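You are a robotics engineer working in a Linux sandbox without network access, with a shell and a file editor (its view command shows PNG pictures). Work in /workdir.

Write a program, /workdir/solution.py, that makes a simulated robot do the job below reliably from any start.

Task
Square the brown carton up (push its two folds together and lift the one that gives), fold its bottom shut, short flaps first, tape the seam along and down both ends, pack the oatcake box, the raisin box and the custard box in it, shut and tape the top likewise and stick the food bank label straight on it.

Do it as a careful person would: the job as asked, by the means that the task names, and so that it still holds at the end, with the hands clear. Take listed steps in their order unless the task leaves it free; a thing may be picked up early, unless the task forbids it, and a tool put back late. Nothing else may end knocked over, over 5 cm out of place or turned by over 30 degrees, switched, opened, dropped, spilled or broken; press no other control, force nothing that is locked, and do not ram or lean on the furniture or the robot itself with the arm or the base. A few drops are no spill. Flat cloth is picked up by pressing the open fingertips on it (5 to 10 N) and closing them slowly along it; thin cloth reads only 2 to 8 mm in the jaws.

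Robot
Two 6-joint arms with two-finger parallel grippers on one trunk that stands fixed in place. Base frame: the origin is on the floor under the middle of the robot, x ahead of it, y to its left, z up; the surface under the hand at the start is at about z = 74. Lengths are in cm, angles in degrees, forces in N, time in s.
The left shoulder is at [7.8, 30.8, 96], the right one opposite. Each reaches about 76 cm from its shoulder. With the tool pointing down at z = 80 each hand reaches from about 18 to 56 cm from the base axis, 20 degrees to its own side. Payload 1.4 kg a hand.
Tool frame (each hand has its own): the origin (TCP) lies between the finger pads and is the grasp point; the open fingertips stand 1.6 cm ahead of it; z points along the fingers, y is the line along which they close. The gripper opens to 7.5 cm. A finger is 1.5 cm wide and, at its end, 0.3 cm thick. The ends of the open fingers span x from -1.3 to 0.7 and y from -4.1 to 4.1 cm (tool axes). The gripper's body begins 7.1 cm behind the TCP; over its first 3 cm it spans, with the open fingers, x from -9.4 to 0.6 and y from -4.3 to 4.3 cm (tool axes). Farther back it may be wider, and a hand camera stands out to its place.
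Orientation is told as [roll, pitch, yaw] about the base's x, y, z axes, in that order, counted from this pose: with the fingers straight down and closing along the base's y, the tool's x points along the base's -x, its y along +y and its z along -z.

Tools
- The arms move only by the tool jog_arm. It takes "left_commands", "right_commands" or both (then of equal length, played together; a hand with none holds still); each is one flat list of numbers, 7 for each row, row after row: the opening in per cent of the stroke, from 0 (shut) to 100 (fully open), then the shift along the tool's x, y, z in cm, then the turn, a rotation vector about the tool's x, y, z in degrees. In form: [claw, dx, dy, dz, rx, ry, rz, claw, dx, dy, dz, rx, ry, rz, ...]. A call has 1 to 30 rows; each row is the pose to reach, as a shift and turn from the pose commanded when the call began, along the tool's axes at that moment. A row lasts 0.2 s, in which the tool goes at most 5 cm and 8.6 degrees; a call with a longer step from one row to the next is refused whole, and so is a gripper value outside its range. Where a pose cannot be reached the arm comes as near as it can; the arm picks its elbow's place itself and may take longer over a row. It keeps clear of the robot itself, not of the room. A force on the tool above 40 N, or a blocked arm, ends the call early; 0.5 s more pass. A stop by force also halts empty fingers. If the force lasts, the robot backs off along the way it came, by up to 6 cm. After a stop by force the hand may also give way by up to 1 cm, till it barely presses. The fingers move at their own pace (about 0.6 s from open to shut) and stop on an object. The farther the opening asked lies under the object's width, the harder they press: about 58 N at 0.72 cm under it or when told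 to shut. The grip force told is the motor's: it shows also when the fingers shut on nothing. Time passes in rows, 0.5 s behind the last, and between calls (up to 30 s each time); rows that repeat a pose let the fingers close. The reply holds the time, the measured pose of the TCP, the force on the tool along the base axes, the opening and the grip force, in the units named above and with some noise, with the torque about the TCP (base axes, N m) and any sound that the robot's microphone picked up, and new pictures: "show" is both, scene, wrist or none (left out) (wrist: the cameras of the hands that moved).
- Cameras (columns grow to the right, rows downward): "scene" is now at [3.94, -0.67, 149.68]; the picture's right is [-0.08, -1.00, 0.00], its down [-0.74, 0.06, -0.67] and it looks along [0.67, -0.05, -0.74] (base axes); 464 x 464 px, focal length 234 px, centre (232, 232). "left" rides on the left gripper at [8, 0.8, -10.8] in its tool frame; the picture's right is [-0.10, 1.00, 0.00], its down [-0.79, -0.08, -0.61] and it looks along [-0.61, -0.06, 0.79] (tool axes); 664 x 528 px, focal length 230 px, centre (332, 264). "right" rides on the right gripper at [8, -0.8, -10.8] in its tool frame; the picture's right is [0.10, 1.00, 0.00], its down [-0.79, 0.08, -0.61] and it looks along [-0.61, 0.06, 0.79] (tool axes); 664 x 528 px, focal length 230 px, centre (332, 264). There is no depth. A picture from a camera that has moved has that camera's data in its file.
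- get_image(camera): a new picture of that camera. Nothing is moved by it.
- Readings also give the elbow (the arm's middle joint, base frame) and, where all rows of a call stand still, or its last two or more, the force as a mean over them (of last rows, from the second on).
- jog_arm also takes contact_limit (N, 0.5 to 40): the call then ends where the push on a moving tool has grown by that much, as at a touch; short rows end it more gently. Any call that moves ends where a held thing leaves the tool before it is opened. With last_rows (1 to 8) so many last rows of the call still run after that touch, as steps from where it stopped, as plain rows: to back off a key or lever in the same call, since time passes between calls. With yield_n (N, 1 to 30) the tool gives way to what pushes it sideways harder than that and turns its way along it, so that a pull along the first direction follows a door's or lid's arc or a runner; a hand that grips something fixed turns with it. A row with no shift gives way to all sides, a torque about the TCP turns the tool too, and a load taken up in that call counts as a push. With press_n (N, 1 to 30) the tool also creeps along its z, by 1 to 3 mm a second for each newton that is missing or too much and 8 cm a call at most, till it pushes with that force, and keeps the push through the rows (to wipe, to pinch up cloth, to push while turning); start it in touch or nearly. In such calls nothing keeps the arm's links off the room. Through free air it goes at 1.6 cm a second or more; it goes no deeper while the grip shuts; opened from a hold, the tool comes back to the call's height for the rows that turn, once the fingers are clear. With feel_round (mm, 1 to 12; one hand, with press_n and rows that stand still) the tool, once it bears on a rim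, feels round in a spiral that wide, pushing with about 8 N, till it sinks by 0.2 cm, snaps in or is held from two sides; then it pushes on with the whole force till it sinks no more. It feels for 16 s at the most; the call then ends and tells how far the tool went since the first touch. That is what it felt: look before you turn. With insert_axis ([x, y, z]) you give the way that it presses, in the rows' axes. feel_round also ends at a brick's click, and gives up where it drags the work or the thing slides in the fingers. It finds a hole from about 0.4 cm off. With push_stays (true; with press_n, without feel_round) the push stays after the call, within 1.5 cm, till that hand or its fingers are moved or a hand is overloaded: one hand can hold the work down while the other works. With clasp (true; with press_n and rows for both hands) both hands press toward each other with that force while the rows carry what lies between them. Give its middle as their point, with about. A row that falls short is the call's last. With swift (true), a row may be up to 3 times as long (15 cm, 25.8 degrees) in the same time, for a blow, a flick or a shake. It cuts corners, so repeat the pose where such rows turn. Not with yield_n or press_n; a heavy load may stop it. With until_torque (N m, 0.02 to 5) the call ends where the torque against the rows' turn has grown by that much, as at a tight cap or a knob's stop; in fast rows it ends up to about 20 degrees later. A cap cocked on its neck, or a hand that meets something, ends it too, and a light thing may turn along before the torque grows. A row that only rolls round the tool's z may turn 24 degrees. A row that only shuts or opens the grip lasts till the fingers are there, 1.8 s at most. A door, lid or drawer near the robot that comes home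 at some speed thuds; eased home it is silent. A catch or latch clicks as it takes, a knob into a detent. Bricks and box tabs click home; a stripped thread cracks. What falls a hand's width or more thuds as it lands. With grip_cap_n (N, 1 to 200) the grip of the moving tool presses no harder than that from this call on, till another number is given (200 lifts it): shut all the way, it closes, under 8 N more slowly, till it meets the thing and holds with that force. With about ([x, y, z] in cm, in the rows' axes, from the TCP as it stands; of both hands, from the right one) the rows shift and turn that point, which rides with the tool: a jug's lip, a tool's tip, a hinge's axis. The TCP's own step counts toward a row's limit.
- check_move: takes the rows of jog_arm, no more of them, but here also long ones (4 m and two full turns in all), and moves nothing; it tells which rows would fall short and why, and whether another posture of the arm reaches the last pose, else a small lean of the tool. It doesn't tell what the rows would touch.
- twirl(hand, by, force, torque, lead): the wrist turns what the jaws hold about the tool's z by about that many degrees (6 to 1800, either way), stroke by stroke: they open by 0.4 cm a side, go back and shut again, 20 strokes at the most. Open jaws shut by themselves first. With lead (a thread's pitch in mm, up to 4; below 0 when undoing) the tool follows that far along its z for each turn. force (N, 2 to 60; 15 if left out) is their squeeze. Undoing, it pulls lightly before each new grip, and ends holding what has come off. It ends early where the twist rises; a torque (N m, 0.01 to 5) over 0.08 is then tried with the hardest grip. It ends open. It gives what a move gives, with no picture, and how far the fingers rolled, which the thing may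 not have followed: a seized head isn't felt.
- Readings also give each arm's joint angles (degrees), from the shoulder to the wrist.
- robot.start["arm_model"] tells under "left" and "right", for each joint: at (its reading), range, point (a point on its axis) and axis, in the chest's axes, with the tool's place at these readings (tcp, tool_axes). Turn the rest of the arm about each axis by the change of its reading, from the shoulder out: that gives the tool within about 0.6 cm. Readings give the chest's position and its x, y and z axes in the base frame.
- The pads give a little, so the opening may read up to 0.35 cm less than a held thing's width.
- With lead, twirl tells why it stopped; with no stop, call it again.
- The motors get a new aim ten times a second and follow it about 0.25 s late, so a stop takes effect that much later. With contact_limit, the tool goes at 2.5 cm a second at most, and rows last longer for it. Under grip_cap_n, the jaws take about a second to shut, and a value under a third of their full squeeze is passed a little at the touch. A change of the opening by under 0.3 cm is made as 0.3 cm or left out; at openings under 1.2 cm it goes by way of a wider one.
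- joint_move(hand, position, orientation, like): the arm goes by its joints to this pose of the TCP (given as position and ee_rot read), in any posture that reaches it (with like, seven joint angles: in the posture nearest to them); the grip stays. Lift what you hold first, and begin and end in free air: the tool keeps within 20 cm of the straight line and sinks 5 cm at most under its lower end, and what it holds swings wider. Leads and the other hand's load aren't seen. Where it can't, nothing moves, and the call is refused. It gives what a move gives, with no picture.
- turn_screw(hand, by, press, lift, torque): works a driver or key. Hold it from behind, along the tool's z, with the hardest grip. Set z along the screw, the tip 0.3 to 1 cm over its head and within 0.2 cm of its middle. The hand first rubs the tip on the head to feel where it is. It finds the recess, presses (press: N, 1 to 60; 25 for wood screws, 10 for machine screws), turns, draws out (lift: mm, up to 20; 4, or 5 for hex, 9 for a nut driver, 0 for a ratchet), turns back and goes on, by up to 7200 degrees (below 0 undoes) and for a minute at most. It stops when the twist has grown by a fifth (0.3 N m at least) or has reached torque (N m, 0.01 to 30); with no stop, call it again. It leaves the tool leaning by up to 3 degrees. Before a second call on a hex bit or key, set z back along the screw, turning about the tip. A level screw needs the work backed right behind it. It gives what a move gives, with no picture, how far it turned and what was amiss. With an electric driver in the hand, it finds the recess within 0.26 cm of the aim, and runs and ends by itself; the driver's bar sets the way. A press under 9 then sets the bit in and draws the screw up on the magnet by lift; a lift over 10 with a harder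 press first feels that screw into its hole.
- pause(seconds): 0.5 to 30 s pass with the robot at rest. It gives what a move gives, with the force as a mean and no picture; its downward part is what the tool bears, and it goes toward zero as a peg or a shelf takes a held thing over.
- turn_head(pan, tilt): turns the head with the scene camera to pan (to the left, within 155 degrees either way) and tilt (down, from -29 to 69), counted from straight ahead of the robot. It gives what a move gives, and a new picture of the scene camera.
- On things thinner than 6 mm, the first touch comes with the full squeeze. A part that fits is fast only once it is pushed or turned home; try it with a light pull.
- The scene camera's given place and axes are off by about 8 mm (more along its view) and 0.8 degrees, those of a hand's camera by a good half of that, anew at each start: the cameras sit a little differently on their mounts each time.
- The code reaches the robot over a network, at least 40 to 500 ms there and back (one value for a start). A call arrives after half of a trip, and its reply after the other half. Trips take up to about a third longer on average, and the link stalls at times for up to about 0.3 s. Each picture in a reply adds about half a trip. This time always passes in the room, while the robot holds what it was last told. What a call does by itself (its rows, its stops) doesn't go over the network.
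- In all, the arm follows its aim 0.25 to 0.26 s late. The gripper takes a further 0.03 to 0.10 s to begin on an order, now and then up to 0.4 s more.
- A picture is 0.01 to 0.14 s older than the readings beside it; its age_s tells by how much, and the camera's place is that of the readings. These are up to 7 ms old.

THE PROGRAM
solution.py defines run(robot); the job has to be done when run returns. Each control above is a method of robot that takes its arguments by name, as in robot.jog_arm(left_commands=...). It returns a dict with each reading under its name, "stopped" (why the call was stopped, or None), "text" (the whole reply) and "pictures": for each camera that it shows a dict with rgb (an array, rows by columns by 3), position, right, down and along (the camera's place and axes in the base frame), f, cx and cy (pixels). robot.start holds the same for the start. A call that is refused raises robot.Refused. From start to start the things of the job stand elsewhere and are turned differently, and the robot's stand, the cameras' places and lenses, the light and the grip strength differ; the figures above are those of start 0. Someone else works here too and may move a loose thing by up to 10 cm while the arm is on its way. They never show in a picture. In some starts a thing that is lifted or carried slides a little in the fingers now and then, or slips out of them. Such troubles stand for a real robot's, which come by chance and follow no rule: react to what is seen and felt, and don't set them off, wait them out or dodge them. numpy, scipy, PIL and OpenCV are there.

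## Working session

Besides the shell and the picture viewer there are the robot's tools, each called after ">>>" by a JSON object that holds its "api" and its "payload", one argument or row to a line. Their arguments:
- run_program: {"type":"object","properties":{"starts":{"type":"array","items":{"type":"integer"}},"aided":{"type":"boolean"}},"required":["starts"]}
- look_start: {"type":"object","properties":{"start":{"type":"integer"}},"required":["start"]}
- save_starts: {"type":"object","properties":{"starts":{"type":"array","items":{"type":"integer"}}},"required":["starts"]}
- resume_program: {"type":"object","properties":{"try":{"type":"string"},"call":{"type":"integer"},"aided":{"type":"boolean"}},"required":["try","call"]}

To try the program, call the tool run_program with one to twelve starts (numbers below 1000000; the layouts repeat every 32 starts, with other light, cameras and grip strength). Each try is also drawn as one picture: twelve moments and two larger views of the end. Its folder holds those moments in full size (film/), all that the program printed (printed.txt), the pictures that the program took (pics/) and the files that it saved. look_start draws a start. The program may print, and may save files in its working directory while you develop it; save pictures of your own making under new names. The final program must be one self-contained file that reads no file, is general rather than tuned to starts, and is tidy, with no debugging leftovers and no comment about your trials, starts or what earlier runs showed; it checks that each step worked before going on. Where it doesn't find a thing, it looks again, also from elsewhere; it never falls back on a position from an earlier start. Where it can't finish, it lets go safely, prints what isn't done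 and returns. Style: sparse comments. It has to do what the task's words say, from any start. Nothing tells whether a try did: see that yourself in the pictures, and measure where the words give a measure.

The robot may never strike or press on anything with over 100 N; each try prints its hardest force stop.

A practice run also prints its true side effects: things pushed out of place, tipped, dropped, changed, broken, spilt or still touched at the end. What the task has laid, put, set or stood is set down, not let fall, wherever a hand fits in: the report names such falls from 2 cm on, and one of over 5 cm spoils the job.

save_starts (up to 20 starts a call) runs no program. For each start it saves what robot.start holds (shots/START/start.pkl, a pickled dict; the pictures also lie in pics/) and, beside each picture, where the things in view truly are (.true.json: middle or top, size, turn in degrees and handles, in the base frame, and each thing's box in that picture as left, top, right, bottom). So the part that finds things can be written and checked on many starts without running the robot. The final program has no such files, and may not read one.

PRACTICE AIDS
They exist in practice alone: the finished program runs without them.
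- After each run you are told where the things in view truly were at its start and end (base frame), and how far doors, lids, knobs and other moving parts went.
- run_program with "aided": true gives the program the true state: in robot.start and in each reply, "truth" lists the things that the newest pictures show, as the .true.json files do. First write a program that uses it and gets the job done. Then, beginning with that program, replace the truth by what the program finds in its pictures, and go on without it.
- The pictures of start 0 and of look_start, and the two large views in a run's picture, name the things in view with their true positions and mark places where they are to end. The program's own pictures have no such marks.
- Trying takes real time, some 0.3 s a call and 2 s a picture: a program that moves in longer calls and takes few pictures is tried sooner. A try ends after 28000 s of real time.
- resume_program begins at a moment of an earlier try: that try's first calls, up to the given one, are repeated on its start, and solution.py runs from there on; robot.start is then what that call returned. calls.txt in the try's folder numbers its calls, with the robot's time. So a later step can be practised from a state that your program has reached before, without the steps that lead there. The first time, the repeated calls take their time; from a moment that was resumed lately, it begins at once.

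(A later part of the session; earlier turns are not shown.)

>>> {"api": "run_program", "payload": {
  "starts": [3094,3101,3090,3100,3072,3073,3074,3077,3078,3080,3082,3084]
}}

```text
start 3094: the program ran to its end; ended at 1282 s after 764 calls; force stops 0; side effects: none; picture: runs/169_start3094/film.png
truly, at the start (base frame, cm): brown carton middle [47.8, -13.4, 74.2], turned -80.0 degrees; oatcake box middle [30.9, 8.1, 76.0], turned -90.0 degrees; brown carton inside top [43.4, -14.2, 81.8], turned -80.0 degrees; raisin box middle [39.5, 11.1, 75.8], turned -74.0 degrees; custard box middle [50.5, 16.2, 76.1], turned 100.0 degrees; food bank label middle [60.3, 7.9, 81.5], turned -98.0 degrees; brown carton left bottom flap middle [38.9, -11.4, 74.8], turned to 0.0 degrees (shut 90.0, open 0.0); brown carton front bottom flap middle [39.1, -14.9, 74.2], turned to 0.0 degrees (shut 90.0, open 0.0); brown carton left wall middle [47.2, -9.9, 74.8], turned to 2.0 degrees (shut 90.0, open 0.0); brown carton back bottom flap middle [41.7, -29.7, 75.1], turned to 0.0 degrees (shut 90.0, open 0.0); brown carton left top flap middle [55.6, -8.5, 74.8], turned to 0.0 degrees (shut 90.0, open 0.0); brown carton back wall middle [50.4, -28.2, 75.1], turned to 178.0 degrees (shut 90.0, open 0.0); brown carton front top flap middle [56.6, -11.9, 74.2], turned to 0.0 degrees (shut 90.0, open 0.0); label feeder middle [62.9, 7.6, 77.7], turned -98.0 degrees; brown carton back top flap middle [59.2, -26.6, 75.1], turned to 0.0 degrees (shut 90.0, open 0.0)
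truly, at the end (base frame, cm): brown carton middle [46.6, 0.0, 79.2], turned -87.0 degrees; food bank label middle [41.3, -1.1, 84.5], turned -176.0 degrees; red tape gun middle [48.0, -49.2, 76.9], turned 5.0 degrees
truly, parts that move: brown carton left bottom flap turns from 90 (shut) to 0 (open) degrees: 0 at the start, 0 to 158.4 on the way, 89.7 at the end; brown carton front bottom flap turns from 90 (shut) to 0 (open) degrees: 0 at the start, -2.2 to 90.4 on the way, 90 at the end; brown carton left wall turns from 90 (shut) to 0 (open) degrees: 2 at the start, 2 to 135 on the way, 87.4 at the end; brown carton back bottom flap turns from 90 (shut) to 0 (open) degrees: 0 at the start, -7.2 to 90.6 on the way, 90 at the end; brown carton left top flap turns from 90 (shut) to 0 (open) degrees: 0 at the start, -1 to 96.8 on the way, 89.9 at the end; brown carton back wall turns from 90 (shut) to 0 (open) degrees: 178 at the start, 45 to 178 on the way, 92.6 at the end; brown carton front top flap turns from 90 (shut) to 0 (open) degrees: 0 at the start, -1.2 to 90.3 on the way, 90.2 at the end; brown carton back top flap turns from 90 (shut) to 0 (open) degrees: 0 at the start, -4.5 to 90.3 on the way, 90.2 at the end
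pack: the raisin box has moved
The carton is packed, taped and labelled.

start 3101: the program ran to its end; ended at 1588 s after 837 calls; force stops 1, the hardest at 40 N; side effects: none; picture: runs/169_start3101/film.png
truly, at the start (base frame, cm): brown carton middle [44.9, -2.4, 74.2], turned -99.0 degrees; oatcake box middle [30.9, 18.7, 76.0], turned 97.0 degrees; brown carton inside top [40.5, -1.6, 81.8], turned -99.0 degrees; raisin box middle [41.6, 17.9, 75.8], turned -70.0 degrees; custard box middle [52.7, 25.6, 76.1], turned 123.0 degrees; food bank label middle [66.4, 20.7, 81.5], turned -111.0 degrees; brown carton back bottom flap middle [33.7, -15.7, 75.1], turned to 0.0 degrees (shut 90.0, open 0.0); brown carton front bottom flap middle [36.2, -0.9, 74.2], turned to 0.0 degrees (shut 90.0, open 0.0); brown carton left bottom flap middle [37.1, 2.5, 74.8], turned to 0.0 degrees (shut 90.0, open 0.0); brown carton back wall middle [42.5, -17.2, 75.1], turned to 178.0 degrees (shut 90.0, open 0.0); brown carton left wall middle [45.5, 1.1, 74.8], turned to 2.0 degrees (shut 90.0, open 0.0); brown carton left top flap middle [53.9, -0.3, 74.8], turned to 0.0 degrees (shut 90.0, open 0.0); brown carton back top flap middle [51.2, -18.6, 75.1], turned to 0.0 degrees (shut 90.0, open 0.0); brown carton front top flap middle [53.7, -3.8, 74.2], turned to 0.0 degrees (shut 90.0, open 0.0); label feeder middle [68.8, 19.7, 77.7], turned -111.0 degrees; red tape gun middle [45.9, -41.5, 76.9], turned 28.0 degrees
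truly, at the end (base frame, cm): brown carton middle [32.9, 2.4, 79.2], turned 94.0 degrees; oatcake box middle [36.2, 1.4, 76.7], turned -85.0 degrees; brown carton inside top [40.6, 2.9, 74.8], turned 94.0 degrees; raisin box middle [43.9, 2.8, 76.5], turned -87.0 degrees; custard box middle [39.4, 1.2, 80.8], turned -178.0 degrees; food bank label middle [66.4, 20.7, 81.5], turned -111.0 degrees; red tape gun middle [47.4, -42.4, 76.9], turned 34.0 degrees; brown carton right top flap middle [39.8, 14.3, 87.7], turned to 1.3 degrees (shut 90.0, open 0.0); brown carton right wall middle [39.8, 14.4, 79.2], turned to 87.6 degrees (shut 90.0, open 0.0)
truly, parts that move: brown carton back bottom flap turns from 90 (shut) to 0 (open) degrees: 0 at the start, -9.9 to 90.6 on the way, 90 at the end; brown carton front bottom flap turns from 90 (shut) to 0 (open) degrees: 0 at the start, -2.4 to 90.5 on the way, 90 at the end; brown carton left bottom flap turns from 90 (shut) to 0 (open) degrees: 0 at the start, 0 to 157.6 on the way, 89.7 at the end; brown carton back wall turns from 90 (shut) to 0 (open) degrees: 178 at the start, 45 to 178 on the way, 92.4 at the end; brown carton left wall turns from 90 (shut) to 0 (open) degrees: 2 at the start, 2 to 135 on the way, 87.6 at the end; brown carton left top flap turns from 90 (shut) to 0 (open) degrees: 0 at the start, 0 to 2.5 on the way, 1.5 at the end; brown carton back top flap turns from 90 (shut) to 0 (open) degrees: 0 at the start, -8.3 to 6.5 on the way, 0.7 at the end; brown carton front top flap turns from 90 (shut) to 0 (open) degrees: 0 at the start, -0.8 to 16.5 on the way, 3.7 at the end
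square_up: an arm was stopped
fold_short: a flap does not follow the finger
fold_short: a flap does not follow the finger
fold_short: a flap does not follow the finger
fold_short: a flap does not follow the finger
fold_short: a flap does not follow the finger
fold_short: a flap does not follow the finger
fold_short: a flap does not follow the finger
fold_short: a flap does not follow the finger
Stopped: a flap does not follow the finger. Not done: fold the top short flaps, fold the top long flaps, tape one end of the top, tape the other end of the top, stick the label on, press the label down, put the tape gun back.

start 3090: the program ran to its end; ended at 1548 s after 799 calls; force stops 0; side effects: none; picture: runs/169_start3090/film.png
truly, at the start (base frame, cm): oatcake box middle [27.0, 14.4, 76.0], turned 83.0 degrees; brown carton inside top [34.4, -15.2, 81.8], turned -97.0 degrees; raisin box middle [38.3, 5.5, 75.8], turned -98.0 degrees; custard box middle [47.0, 7.4, 76.1], turned -91.0 degrees; food bank label middle [59.6, 6.5, 81.5], turned -56.0 degrees; brown carton left wall middle [39.3, -12.2, 74.8], turned to 2.0 degrees (shut 90.0, open 0.0); brown carton left bottom flap middle [30.9, -11.2, 74.8], turned to 0.0 degrees (shut 90.0, open 0.0); brown carton front bottom flap middle [30.1, -14.6, 74.2], turned to 0.0 degrees (shut 90.0, open 0.0); brown carton left top flap middle [47.7, -13.2, 74.8], turned to 0.0 degrees (shut 90.0, open 0.0); brown carton back wall middle [37.1, -30.6, 75.1], turned to 178.0 degrees (shut 90.0, open 0.0); brown carton front top flap middle [47.7, -16.7, 74.2], turned to 0.0 degrees (shut 90.0, open 0.0); brown carton back bottom flap middle [28.3, -29.5, 75.1], turned to 0.0 degrees (shut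 90.0, open 0.0); brown carton back top flap middle [45.9, -31.6, 75.1], turned to 0.0 degrees (shut 90.0, open 0.0); red tape gun middle [41.2, -53.9, 76.9], turned 25.0 degrees; label feeder middle [61.7, 8.0, 77.7], turned -56.0 degrees
truly, at the end (base frame, cm): brown carton middle [46.6, -1.2, 79.2], turned -89.0 degrees; food bank label middle [41.3, -1.2, 84.8], turned 6.0 degrees; red tape gun middle [40.9, -53.8, 76.9], turned 27.0 degrees
truly, parts that move: brown carton left wall turns from 90 (shut) to 0 (open) degrees: 2 at the start, 2 to 135 on the way, 87.5 at the end; brown carton left bottom flap turns from 90 (shut) to 0 (open) degrees: 0 at the start, 0 to 157.9 on the way, 89.7 at the end; brown carton front bottom flap turns from 90 (shut) to 0 (open) degrees: 0 at the start, -1.5 to 90.4 on the way, 90 at the end; brown carton left top flap turns from 90 (shut) to 0 (open) degrees: 0 at the start, -1.5 to 96.8 on the way, 89.7 at the end; brown carton back wall turns from 90 (shut) to 0 (open) degrees: 178 at the start, 45 to 178 on the way, 92.5 at the end; brown carton front top flap turns from 90 (shut) to 0 (open) degrees: 0 at the start, -0.7 to 90.3 on the way, 90 at the end; brown carton back bottom flap turns from 90 (shut) to 0 (open) degrees: 0 at the start, -3.4 to 90.4 on the way, 90 at the end; brown carton back top flap turns from 90 (shut) to 0 (open) degrees: 0 at the start, -1.2 to 90.3 on the way, 88.7 at the end
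tape_end: an arm was stopped
pack: an arm was stopped
pack: the custard box has moved
The carton is packed, taped and labelled.

start 3100: the program ran to its end; ended at 1227 s after 677 calls; force stops 0; side effects: none; picture: runs/169_start3100/film.png
truly, at the start (base frame, cm): brown carton middle [37.7, -11.9, 74.2], turned -71.0 degrees; oatcake box middle [29.4, 19.5, 76.0], turned -75.0 degrees; brown carton inside top [33.5, -13.3, 81.8], turned -71.0 degrees; raisin box middle [40.0, 16.4, 75.8], turned 70.0 degrees; custard box middle [53.2, 11.6, 76.1], turned -89.0 degrees; food bank label middle [66.8, 7.9, 81.5], turned -102.0 degrees; brown carton left bottom flap middle [28.5, -11.3, 74.8], turned to 0.0 degrees (shut 90.0, open 0.0); brown carton front bottom flap middle [29.3, -14.7, 74.2], turned to 0.0 degrees (shut 90.0, open 0.0); brown carton left wall middle [36.6, -8.5, 74.8], turned to 2.0 degrees (shut 90.0, open 0.0); brown carton back bottom flap middle [34.1, -28.9, 75.1], turned to 0.0 degrees (shut 90.0, open 0.0); brown carton left top flap middle [44.6, -5.8, 74.8], turned to 0.0 degrees (shut 90.0, open 0.0); brown carton front top flap middle [46.1, -9.0, 74.2], turned to 0.0 degrees (shut 90.0, open 0.0); brown carton back wall middle [42.5, -26.1, 75.1], turned to 178.0 degrees (shut 90.0, open 0.0); brown carton back top flap middle [50.9, -23.2, 75.1], turned to 0.0 degrees (shut 90.0, open 0.0)
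truly, at the end (base frame, cm): brown carton middle [46.5, -0.7, 79.2], turned -91.0 degrees; food bank label middle [41.8, -1.0, 84.7], turned 177.0 degrees; red tape gun middle [44.5, -53.7, 76.9], turned 25.0 degrees
truly, parts that move: brown carton left bottom flap turns from 90 (shut) to 0 (open) degrees: 0 at the start, -1.3 to 158.6 on the way, 89.7 at the end; brown carton front bottom flap turns from 90 (shut) to 0 (open) degrees: 0 at the start, -2.4 to 90.4 on the way, 90 at the end; brown carton left wall turns from 90 (shut) to 0 (open) degrees: 2 at the start, 2 to 135 on the way, 87.5 at the end; brown carton back bottom flap turns from 90 (shut) to 0 (open) degrees: 0 at the start, -1.5 to 90.4 on the way, 90 at the end; brown carton left top flap turns from 90 (shut) to 0 (open) degrees: 0 at the start, 0 to 97 on the way, 89.7 at the end; brown carton front top flap turns from 90 (shut) to 0 (open) degrees: 0 at the start, -1.7 to 90.3 on the way, 90 at the end; brown carton back wall turns from 90 (shut) to 0 (open) degrees: 178 at the start, 45 to 178 on the way, 92.5 at the end; brown carton back top flap turns from 90 (shut) to 0 (open) degrees: 0 at the start, -0.4 to 90.3 on the way, 88 at the end
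The carton is packed, taped and labelled.

start 3072: the program ran to its end; ended at 1319 s after 705 calls; force stops 0; side effects: none; picture: runs/169_start3072/film.png
truly, at the start (base frame, cm): brown carton middle [47.8, -18.0, 74.2], turned -92.0 degrees; oatcake box middle [40.4, 10.5, 76.0], turned 91.0 degrees; brown carton inside top [43.3, -17.8, 81.8], turned -92.0 degrees; raisin box middle [54.3, 11.2, 75.8], turned 98.0 degrees; custard box middle [52.3, -1.1, 76.1], turned 171.0 degrees; food bank label middle [76.2, -3.0, 81.5], turned -64.0 degrees; brown carton left bottom flap middle [39.4, -14.1, 74.8], turned to 0.0 degrees (shut 90.0, open 0.0); brown carton front bottom flap middle [38.9, -17.6, 74.2], turned to 0.0 degrees (shut 90.0, open 0.0); brown carton back bottom flap middle [38.3, -32.6, 75.1], turned to 0.0 degrees (shut 90.0, open 0.0); brown carton left wall middle [47.9, -14.4, 74.8], turned to 2.0 degrees (shut 90.0, open 0.0); brown carton back wall middle [47.2, -32.9, 75.1], turned to 178.0 degrees (shut 90.0, open 0.0); brown carton left top flap middle [56.4, -14.8, 74.8], turned to 0.0 degrees (shut 90.0, open 0.0); brown carton front top flap middle [56.7, -18.3, 74.2], turned to 0.0 degrees (shut 90.0, open 0.0); brown carton back top flap middle [56.1, -33.3, 75.1], turned to 0.0 degrees (shut 90.0, open 0.0)
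truly, at the end (base frame, cm): brown carton middle [49.6, -0.5, 79.2], turned -86.0 degrees; food bank label middle [44.5, -1.3, 84.5], turned 5.0 degrees
truly, parts that move: brown carton left bottom flap turns from 90 (shut) to 0 (open) degrees: 0 at the start, 0 to 160.7 on the way, 89.7 at the end; brown carton front bottom flap turns from 90 (shut) to 0 (open) degrees: 0 at the start, -2.1 to 90.5 on the way, 90 at the end; brown carton back bottom flap turns from 90 (shut) to 0 (open) degrees: 0 at the start, -6.7 to 90.5 on the way, 90 at the end; brown carton left wall turns from 90 (shut) to 0 (open) degrees: 2 at the start, 2 to 135 on the way, 87.4 at the end; brown carton back wall turns from 90 (shut) to 0 (open) degrees: 178 at the start, 45 to 178 on the way, 92.6 at the end; brown carton left top flap turns from 90 (shut) to 0 (open) degrees: 0 at the start, -0.9 to 96.7 on the way, 89.8 at the end; brown carton front top flap turns from 90 (shut) to 0 (open) degrees: 0 at the start, -0.9 to 90.3 on the way, 90.1 at the end; brown carton back top flap turns from 90 (shut) to 0 (open) degrees: 0 at the start, -4.7 to 90.3 on the way, 90.1 at the end
The carton is packed, taped and labelled.

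start 3073: the program ran to its end; ended at 1382 s after 707 calls; force stops 0; side effects: none; picture: runs/169_start3073/film.png
truly, at the start (base frame, cm): brown carton middle [52.0, -22.5, 74.2], turned -90.0 degrees; oatcake box middle [39.8, 3.3, 76.0], turned 114.0 degrees; brown carton inside top [47.5, -22.5, 81.8], turned -90.0 degrees; raisin box middle [51.0, 0.0, 75.8], turned -94.0 degrees; custard box middle [62.3, -0.7, 76.1], turned -52.0 degrees; food bank label middle [74.0, -10.0, 81.5], turned -90.0 degrees; brown carton left bottom flap middle [43.5, -19.0, 74.8], turned to 0.0 degrees (shut 90.0, open 0.0); brown carton front bottom flap middle [43.1, -22.5, 74.2], turned to 0.0 degrees (shut 90.0, open 0.0); brown carton back bottom flap middle [43.1, -37.5, 75.1], turned to 0.0 degrees (shut 90.0, open 0.0); brown carton left wall middle [52.0, -19.0, 74.8], turned to 2.0 degrees (shut 90.0, open 0.0); brown carton back wall middle [52.0, -37.5, 75.1], turned to 178.0 degrees (shut 90.0, open 0.0); brown carton left top flap middle [60.5, -19.0, 74.8], turned to 0.0 degrees (shut 90.0, open 0.0); brown carton front top flap middle [60.9, -22.5, 74.2], turned to 0.0 degrees (shut 90.0, open 0.0); brown carton back top flap middle [60.9, -37.5, 75.1], turned to 0.0 degrees (shut 90.0, open 0.0)
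truly, at the end (base frame, cm): brown carton middle [49.6, -0.8, 79.2], turned -91.0 degrees; food bank label middle [45.1, -1.4, 84.6], turned -4.0 degrees
truly, parts that move: brown carton left bottom flap turns from 90 (shut) to 0 (open) degrees: 0 at the start, 0 to 161.9 on the way, 89.7 at the end; brown carton front bottom flap turns from 90 (shut) to 0 (open) degrees: 0 at the start, -2 to 90.6 on the way, 90 at the end; brown carton back bottom flap turns from 90 (shut) to 0 (open) degrees: 0 at the start, -4.1 to 90.5 on the way, 90 at the end; brown carton left wall turns from 90 (shut) to 0 (open) degrees: 2 at the start, 2 to 135 on the way, 88.7 at the end; brown carton back wall turns from 90 (shut) to 0 (open) degrees: 178 at the start, 45 to 178 on the way, 91.3 at the end; brown carton left top flap turns from 90 (shut) to 0 (open) degrees: 0 at the start, 0 to 97 on the way, 89.7 at the end; brown carton front top flap turns from 90 (shut) to 0 (open) degrees: 0 at the start, -0.9 to 90.3 on the way, 88.7 at the end; brown carton back top flap turns from 90 (shut) to 0 (open) degrees: 0 at the start, -2.6 to 90.3 on the way, 89.9 at the end
The carton is packed, taped and labelled.

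start 3074: the program ran to its end; ended at 1331 s after 737 calls; force stops 0; side effects: none; picture: runs/169_start3074/film.png
truly, at the start (base frame, cm): brown carton middle [37.0, -12.5, 74.2], turned -90.0 degrees; oatcake box middle [26.3, 6.2, 76.0], turned -99.0 degrees; brown carton inside top [32.5, -12.5, 81.8], turned -90.0 degrees; raisin box middle [37.3, 6.3, 75.8], turned 72.0 degrees; custard box middle [48.2, 11.4, 76.1], turned -106.0 degrees; food bank label middle [59.0, 0.0, 81.5], turned -90.0 degrees; brown carton front bottom flap middle [28.1, -12.5, 74.2], turned to 0.0 degrees (shut 90.0, open 0.0); brown carton back bottom flap middle [28.1, -27.5, 75.1], turned to 0.0 degrees (shut 90.0, open 0.0); brown carton left bottom flap middle [28.5, -9.0, 74.8], turned to 0.0 degrees (shut 90.0, open 0.0); brown carton left wall middle [37.0, -9.0, 74.8], turned to 2.0 degrees (shut 90.0, open 0.0); brown carton back wall middle [37.0, -27.5, 75.1], turned to 178.0 degrees (shut 90.0, open 0.0); brown carton left top flap middle [45.5, -9.0, 74.8], turned to 0.0 degrees (shut 90.0, open 0.0); brown carton front top flap middle [45.9, -12.5, 74.2], turned to 0.0 degrees (shut 90.0, open 0.0); brown carton back top flap middle [45.9, -27.5, 75.1], turned to 0.0 degrees (shut 90.0, open 0.0); label feeder middle [61.6, 0.0, 77.7], turned -90.0 degrees; red tape gun middle [43.4, -49.6, 76.9], turned 10.0 degrees
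truly, at the end (base frame, cm): food bank label middle [42.2, -0.8, 84.6], turned 179.0 degrees; red tape gun middle [42.3, -51.1, 76.9], turned 14.0 degrees
truly, parts that move: brown carton front bottom flap turns from 90 (shut) to 0 (open) degrees: 0 at the start, -2.8 to 90.5 on the way, 90 at the end; brown carton back bottom flap turns from 90 (shut) to 0 (open) degrees: 0 at the start, -4.8 to 90.4 on the way, 90 at the end; brown carton left bottom flap turns from 90 (shut) to 0 (open) degrees: 0 at the start, 0 to 163.5 on the way, 89.7 at the end; brown carton left wall turns from 90 (shut) to 0 (open) degrees: 2 at the start, 2 to 135 on the way, 87.4 at the end; brown carton back wall turns from 90 (shut) to 0 (open) degrees: 178 at the start, 45 to 178 on the way, 92.6 at the end; brown carton left top flap turns from 90 (shut) to 0 (open) degrees: 0 at the start, -0.7 to 97 on the way, 89.7 at the end; brown carton front top flap turns from 90 (shut) to 0 (open) degrees: 0 at the start, -1.4 to 90.3 on the way, 90 at the end; brown carton back top flap turns from 90 (shut) to 0 (open) degrees: 0 at the start, -3.7 to 90.3 on the way, 89 at the end
The carton is packed, taped and labelled.

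start 3077: the program ran to its end; ended at 1362 s after 764 calls; force stops 0; side effects: none; picture: runs/169_start3077/film.png
truly, at the start (base frame, cm): brown carton middle [47.4, -6.6, 74.2], turned -93.0 degrees; oatcake box middle [38.2, 20.4, 76.0], turned -72.0 degrees; brown carton inside top [42.9, -6.4, 81.8], turned -93.0 degrees; raisin box middle [48.5, 13.3, 75.8], turned -81.0 degrees; custard box middle [50.9, 29.0, 76.1], turned -107.0 degrees; food bank label middle [61.1, 10.3, 81.5], turned -124.0 degrees; brown carton front bottom flap middle [38.5, -6.1, 74.2], turned to 0.0 degrees (shut 90.0, open 0.0); brown carton left bottom flap middle [39.1, -2.6, 74.8], turned to 0.0 degrees (shut 90.0, open 0.0); brown carton back bottom flap middle [37.7, -21.1, 75.1], turned to 0.0 degrees (shut 90.0, open 0.0); brown carton left wall middle [47.6, -3.1, 74.8], turned to 2.0 degrees (shut 90.0, open 0.0); brown carton back wall middle [46.6, -21.6, 75.1], turned to 178.0 degrees (shut 90.0, open 0.0); brown carton left top flap middle [56.1, -3.5, 74.8], turned to 0.0 degrees (shut 90.0, open 0.0); brown carton front top flap middle [56.3, -7.1, 74.2], turned to 0.0 degrees (shut 90.0, open 0.0); brown carton back top flap middle [55.5, -22.0, 75.1], turned to 0.0 degrees (shut 90.0, open 0.0); label feeder middle [63.3, 8.8, 77.7], turned -124.0 degrees
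truly, at the end (base frame, cm): food bank label middle [42.2, 0.1, 84.6], turned -175.0 degrees
truly, parts that move: brown carton front bottom flap turns from 90 (shut) to 0 (open) degrees: 0 at the start, -2.4 to 90.4 on the way, 89.9 at the end; brown carton left bottom flap turns from 90 (shut) to 0 (open) degrees: 0 at the start, 0 to 158.4 on the way, 89.7 at the end; brown carton back bottom flap turns from 90 (shut) to 0 (open) degrees: 0 at the start, -0.8 to 90.4 on the way, 89.9 at the end; brown carton left wall turns from 90 (shut) to 0 (open) degrees: 2 at the start, 2 to 135 on the way, 87.5 at the end; brown carton back wall turns from 90 (shut) to 0 (open) degrees: 178 at the start, 45 to 178 on the way, 92.5 at the end; brown carton left top flap turns from 90 (shut) to 0 (open) degrees: 0 at the start, -0.1 to 97.1 on the way, 89.8 at the end; brown carton front top flap turns from 90 (shut) to 0 (open) degrees: 0 at the start, -1.4 to 90.3 on the way, 90.1 at the end; brown carton back top flap turns from 90 (shut) to 0 (open) degrees: 0 at the start, -0.7 to 90.3 on the way, 89.1 at the end
tape_end: the tape does not cover the seam and the end
pack: the raisin box has moved
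The carton is packed, taped and labelled.

start 3078: the program ran to its end; ended at 1360 s after 774 calls; force stops 0; side effects: none; picture: runs/169_start3078/film.png
truly, at the start (base frame, cm): brown carton middle [47.0, -2.5, 74.2], turned -90.0 degrees; oatcake box middle [35.4, 25.5, 76.0], turned -80.0 degrees; brown carton inside top [42.5, -2.5, 81.8], turned -90.0 degrees; raisin box middle [46.4, 18.4, 75.8], turned 4.0 degrees; custard box middle [53.7, 29.6, 76.1], turned -5.0 degrees; food bank label middle [69.0, 10.0, 81.5], turned -90.0 degrees; brown carton front bottom flap middle [38.1, -2.5, 74.2], turned to 0.0 degrees (shut 90.0, open 0.0); brown carton left bottom flap middle [38.5, 1.0, 74.8], turned to 0.0 degrees (shut 90.0, open 0.0); brown carton back bottom flap middle [38.1, -17.5, 75.1], turned to 0.0 degrees (shut 90.0, open 0.0); brown carton left wall middle [47.0, 1.0, 74.8], turned to 2.0 degrees (shut 90.0, open 0.0); brown carton back wall middle [47.0, -17.5, 75.1], turned to 178.0 degrees (shut 90.0, open 0.0); brown carton left top flap middle [55.5, 1.0, 74.8], turned to 0.0 degrees (shut 90.0, open 0.0); brown carton front top flap middle [55.9, -2.5, 74.2], turned to 0.0 degrees (shut 90.0, open 0.0); brown carton back top flap middle [55.9, -17.5, 75.1], turned to 0.0 degrees (shut 90.0, open 0.0)
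truly, at the end (base frame, cm): food bank label middle [42.2, 0.0, 84.5], turned 179.0 degrees
truly, parts that move: brown carton front bottom flap turns from 90 (shut) to 0 (open) degrees: 0 at the start, -1.6 to 90.5 on the way, 90 at the end; brown carton left bottom flap turns from 90 (shut) to 0 (open) degrees: 0 at the start, 0 to 159.9 on the way, 89.7 at the end; brown carton back bottom flap turns from 90 (shut) to 0 (open) degrees: 0 at the start, -8.6 to 90.5 on the way, 90 at the end; brown carton left wall turns from 90 (shut) to 0 (open) degrees: 2 at the start, 2 to 135 on the way, 87.4 at the end; brown carton back wall turns from 90 (shut) to 0 (open) degrees: 178 at the start, 45 to 178 on the way, 92.6 at the end; brown carton left top flap turns from 90 (shut) to 0 (open) degrees: 0 at the start, 0 to 96.7 on the way, 90 at the end; brown carton front top flap turns from 90 (shut) to 0 (open) degrees: 0 at the start, -2.9 to 90.4 on the way, 90.3 at the end; brown carton back top flap turns from 90 (shut) to 0 (open) degrees: 0 at the start, -6.5 to 90.4 on the way, 90.1 at the end
pack: the custard box does not go in
The carton is packed, taped and labelled.

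start 3080: the program ran to its end; ended at 1420 s after 718 calls; force stops 0; side effects: none; picture: runs/169_start3080/film.png
truly, at the start (base frame, cm): brown carton middle [38.0, -4.2, 74.2], turned -60.0 degrees; oatcake box middle [31.1, 27.0, 76.0], turned -86.0 degrees; brown carton inside top [34.1, -6.5, 81.8], turned -60.0 degrees; raisin box middle [40.3, 18.1, 75.8], turned -109.0 degrees; custard box middle [51.5, 26.7, 76.1], turned 120.0 degrees; food bank label middle [60.9, 8.3, 81.5], turned -76.0 degrees; brown carton left bottom flap middle [28.9, -5.5, 74.8], turned to 0.0 degrees (shut 90.0, open 0.0); brown carton front bottom flap middle [30.3, -8.7, 74.2], turned to 0.0 degrees (shut 90.0, open 0.0); brown carton left wall middle [36.2, -1.2, 74.8], turned to 2.0 degrees (shut 90.0, open 0.0); brown carton back bottom flap middle [37.9, -21.6, 75.1], turned to 0.0 degrees (shut 90.0, open 0.0); brown carton back wall middle [45.6, -17.1, 75.1], turned to 178.0 degrees (shut 90.0, open 0.0); brown carton left top flap middle [43.5, 3.1, 74.8], turned to 0.0 degrees (shut 90.0, open 0.0); brown carton front top flap middle [45.6, 0.3, 74.2], turned to 0.0 degrees (shut 90.0, open 0.0); brown carton back top flap middle [53.2, -12.6, 75.1], turned to 0.0 degrees (shut 90.0, open 0.0); label feeder middle [63.5, 9.0, 77.7], turned -76.0 degrees; red tape gun middle [42.3, -37.7, 76.9], turned 11.0 degrees
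truly, at the end (base frame, cm): brown carton middle [46.7, -1.0, 79.2], turned -91.0 degrees; food bank label middle [41.9, -0.4, 84.6], turned 1.0 degrees; red tape gun middle [41.9, -37.9, 76.9], turned 11.0 degrees
truly, parts that move: brown carton left bottom flap turns from 90 (shut) to 0 (open) degrees: 0 at the start, 0 to 162.5 on the way, 89.7 at the end; brown carton front bottom flap turns from 90 (shut) to 0 (open) degrees: 0 at the start, -1.9 to 90.5 on the way, 90 at the end; brown carton left wall turns from 90 (shut) to 0 (open) degrees: 2 at the start, 2 to 135 on the way, 87.6 at the end; brown carton back bottom flap turns from 90 (shut) to 0 (open) degrees: 0 at the start, -6.2 to 90.5 on the way, 90 at the end; brown carton back wall turns from 90 (shut) to 0 (open) degrees: 178 at the start, 45 to 178 on the way, 92.4 at the end; brown carton left top flap turns from 90 (shut) to 0 (open) degrees: 0 at the start, -0.1 to 96.9 on the way, 89.7 at the end; brown carton front top flap turns from 90 (shut) to 0 (open) degrees: 0 at the start, -0.6 to 90.3 on the way, 90 at the end; brown carton back top flap turns from 90 (shut) to 0 (open) degrees: 0 at the start, -3.1 to 90.3 on the way, 89.2 at the end
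The carton is packed, taped and labelled.

start 3082: the program ran to its end; ended at 1268 s after 699 calls; force stops 0; side effects: none; picture: runs/169_start3082/film.png
truly, at the start (base frame, cm): brown carton middle [40.7, -6.7, 74.2], turned -90.0 degrees; oatcake box middle [32.1, 23.4, 76.0], turned 75.0 degrees; brown carton inside top [36.2, -6.7, 81.8], turned -90.0 degrees; raisin box middle [49.0, 11.6, 75.8], turned -51.0 degrees; custard box middle [62.6, 16.8, 76.1], turned 4.0 degrees; food bank label middle [64.0, 5.0, 81.5], turned -90.0 degrees; brown carton left bottom flap middle [32.2, -3.2, 74.8], turned to 0.0 degrees (shut 90.0, open 0.0); brown carton front bottom flap middle [31.8, -6.7, 74.2], turned to 0.0 degrees (shut 90.0, open 0.0); brown carton left wall middle [40.7, -3.2, 74.8], turned to 2.0 degrees (shut 90.0, open 0.0); brown carton back bottom flap middle [31.7, -21.7, 75.1], turned to 0.0 degrees (shut 90.0, open 0.0); brown carton back wall middle [40.6, -21.7, 75.1], turned to 178.0 degrees (shut 90.0, open 0.0); brown carton left top flap middle [49.2, -3.2, 74.8], turned to 0.0 degrees (shut 90.0, open 0.0); brown carton front top flap middle [49.5, -6.7, 74.2], turned to 0.0 degrees (shut 90.0, open 0.0); brown carton back top flap middle [49.5, -21.7, 75.1], turned to 0.0 degrees (shut 90.0, open 0.0); label feeder middle [66.6, 5.0, 77.7], turned -90.0 degrees
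truly, at the end (base frame, cm): brown carton middle [46.8, -0.8, 79.2], turned -90.0 degrees; food bank label middle [42.2, -1.3, 84.6], turned 178.0 degrees; red tape gun middle [47.9, -44.4, 76.9], turned 11.0 degrees
truly, parts that move: brown carton left bottom flap turns from 90 (shut) to 0 (open) degrees: 0 at the start, 0 to 162.2 on the way, 89.7 at the end; brown carton front bottom flap turns from 90 (shut) to 0 (open) degrees: 0 at the start, -2.7 to 90.5 on the way, 90 at the end; brown carton left wall turns from 90 (shut) to 0 (open) degrees: 2 at the start, 2 to 135 on the way, 87.6 at the end; brown carton back bottom flap turns from 90 (shut) to 0 (open) degrees: 0 at the start, -4.3 to 90.4 on the way, 90 at the end; brown carton back wall turns from 90 (shut) to 0 (open) degrees: 178 at the start, 45 to 178 on the way, 92.4 at the end; brown carton left top flap turns from 90 (shut) to 0 (open) degrees: 0 at the start, -0.9 to 96.8 on the way, 89.7 at the end; brown carton front top flap turns from 90 (shut) to 0 (open) degrees: 0 at the start, -1.2 to 90.3 on the way, 90 at the end; brown carton back top flap turns from 90 (shut) to 0 (open) degrees: 0 at the start, -1.8 to 90.3 on the way, 89.2 at the end
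clear_table: the custard box has moved
The carton is packed, taped and labelled.

start 3084: the program ran to its end; ended at 1371 s after 758 calls; force stops 0; side effects: none; picture: runs/169_start3084/film.png
truly, at the start (base frame, cm): brown carton middle [42.0, -17.5, 74.2], turned -90.0 degrees; oatcake box middle [30.9, 6.3, 76.0], turned -97.0 degrees; brown carton inside top [37.5, -17.5, 81.8], turned -90.0 degrees; raisin box middle [39.3, 7.3, 75.8], turned -88.0 degrees; custard box middle [48.8, 7.8, 76.1], turned -112.0 degrees; food bank label middle [64.0, -5.0, 81.5], turned -90.0 degrees; brown carton back bottom flap middle [33.1, -32.5, 75.1], turned to 0.0 degrees (shut 90.0, open 0.0); brown carton front bottom flap middle [33.1, -17.5, 74.2], turned to 0.0 degrees (shut 90.0, open 0.0); brown carton left bottom flap middle [33.5, -14.0, 74.8], turned to 0.0 degrees (shut 90.0, open 0.0); brown carton back wall middle [42.0, -32.5, 75.1], turned to 178.0 degrees (shut 90.0, open 0.0); brown carton left wall middle [42.0, -14.0, 74.8], turned to 2.0 degrees (shut 90.0, open 0.0); brown carton back top flap middle [50.9, -32.5, 75.1], turned to 0.0 degrees (shut 90.0, open 0.0); brown carton front top flap middle [50.9, -17.5, 74.2], turned to 0.0 degrees (shut 90.0, open 0.0); brown carton left top flap middle [50.5, -14.0, 74.8], turned to 0.0 degrees (shut 90.0, open 0.0); red tape gun middle [48.4, -54.6, 76.9], turned 10.0 degrees; label feeder middle [66.6, -5.0, 77.7], turned -90.0 degrees
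truly, at the end (base frame, cm): brown carton middle [47.0, -0.9, 79.2], turned -89.0 degrees; food bank label middle [42.1, -1.8, 84.5], turned 178.0 degrees; red tape gun middle [48.2, -54.0, 76.9], turned 12.0 degrees
truly, parts that move: brown carton back bottom flap turns from 90 (shut) to 0 (open) degrees: 0 at the start, -8.7 to 90.6 on the way, 90 at the end; brown carton front bottom flap turns from 90 (shut) to 0 (open) degrees: 0 at the start, -3 to 90.6 on the way, 90 at the end; brown carton left bottom flap turns from 90 (shut) to 0 (open) degrees: 0 at the start, 0 to 162 on the way, 89.7 at the end; brown carton back wall turns from 90 (shut) to 0 (open) degrees: 178 at the start, 45 to 178 on the way, 91.9 at the end; brown carton left wall turns from 90 (shut) to 0 (open) degrees: 2 at the start, 2 to 135 on the way, 88.1 at the end; brown carton back top flap turns from 90 (shut) to 0 (open) degrees: 0 at the start, -5.8 to 90.3 on the way, 90.2 at the end; brown carton front top flap turns from 90 (shut) to 0 (open) degrees: 0 at the start, -2 to 90.3 on the way, 90.2 at the end; brown carton left top flap turns from 90 (shut) to 0 (open) degrees: 0 at the start, -1.5 to 96.3 on the way, 90 at the end
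clear_table: the raisin box has moved
The carton is packed, taped and labelled.
```

```bash
cd /workdir && ls runs/169_start3101 runs/169_start3101/pics | tail -50; tail -60 runs/169_start3101/calls.txt | cut -c1-200
```

```text
697_scene.json
697_scene.png
699_scene.json
699_scene.png
708_scene.json
708_scene.png
710_scene.json
710_scene.png
733_scene.json
733_scene.png
734_scene.json
734_scene.png
736_scene.json
736_scene.png
744_scene.json
744_scene.png
746_scene.json
746_scene.png
754_scene.json
754_scene.png
756_scene.json
756_scene.png
779_scene.json
779_scene.png
780_scene.json
780_scene.png
782_scene.json
782_scene.png
791_scene.json
791_scene.png
793_scene.json
793_scene.png
802_scene.json
802_scene.png
804_scene.json
804_scene.png
828_scene.json
828_scene.png
829_scene.json
829_scene.png
831_scene.json
831_scene.png
840_scene.json
840_scene.png
842_scene.json
842_scene.png
851_scene.json
851_scene.png
853_scene.json
853_scene.png
778 1481.1 s jog_arm
779 1482.1 s jog_arm
780 1483.4 s jog_arm
781 1484.5 s jog_arm
782 1485.5 s jog_arm
783 1486.5 s jog_arm
784 1487.5 s jog_arm
785 1488.8 s jog_arm
786 1489.8 s jog_arm
787 1490.9 s jog_arm
788 1491.9 s jog_arm
789 1492.9 s jog_arm
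790 1495.8 s jog_arm
791 1498.6 s jog_arm
792 1503.7 s jog_arm
793 1504.0 s get_image
794 1504.7 s get_image
795 1510.3 s jog_arm
796 1510.7 s get_image
797 1512.3 s jog_arm
798 1513.4 s jog_arm
799 1514.5 s jog_arm
800 1515.6 s jog_arm
801 1517.5 s jog_arm
802 1521.1 s jog_arm
803 1523.9 s jog_arm
804 1528.6 s jog_arm
805 1528.9 s get_image
806 1534.2 s jog_arm
807 1534.5 s get_image
808 1536.0 s jog_arm
809 1537.2 s jog_arm
810 1538.2 s jog_arm
811 1539.2 s jog_arm
812 1541.0 s jog_arm
813 1544.6 s jog_arm
814 1547.4 s jog_arm
815 1552.1 s jog_arm
816 1552.4 s get_image
817 1557.9 s jog_arm
818 1558.2 s get_image
819 1559.7 s jog_arm
820 1560.7 s jog_arm
821 1561.7 s jog_arm
822 1562.7 s jog_arm
823 1564.0 s jog_arm
824 1565.3 s jog_arm
825 1566.5 s jog_arm
826 1567.8 s jog_arm
827 1568.8 s jog_arm
828 1569.8 s jog_arm
829 1570.9 s jog_arm
830 1572.2 s jog_arm
831 1573.2 s jog_arm
832 1574.4 s jog_arm
833 1575.4 s jog_arm
834 1576.4 s jog_arm
835 1579.5 s jog_arm
836 1582.4 s jog_arm
837 1587.5 s jog_arm
```

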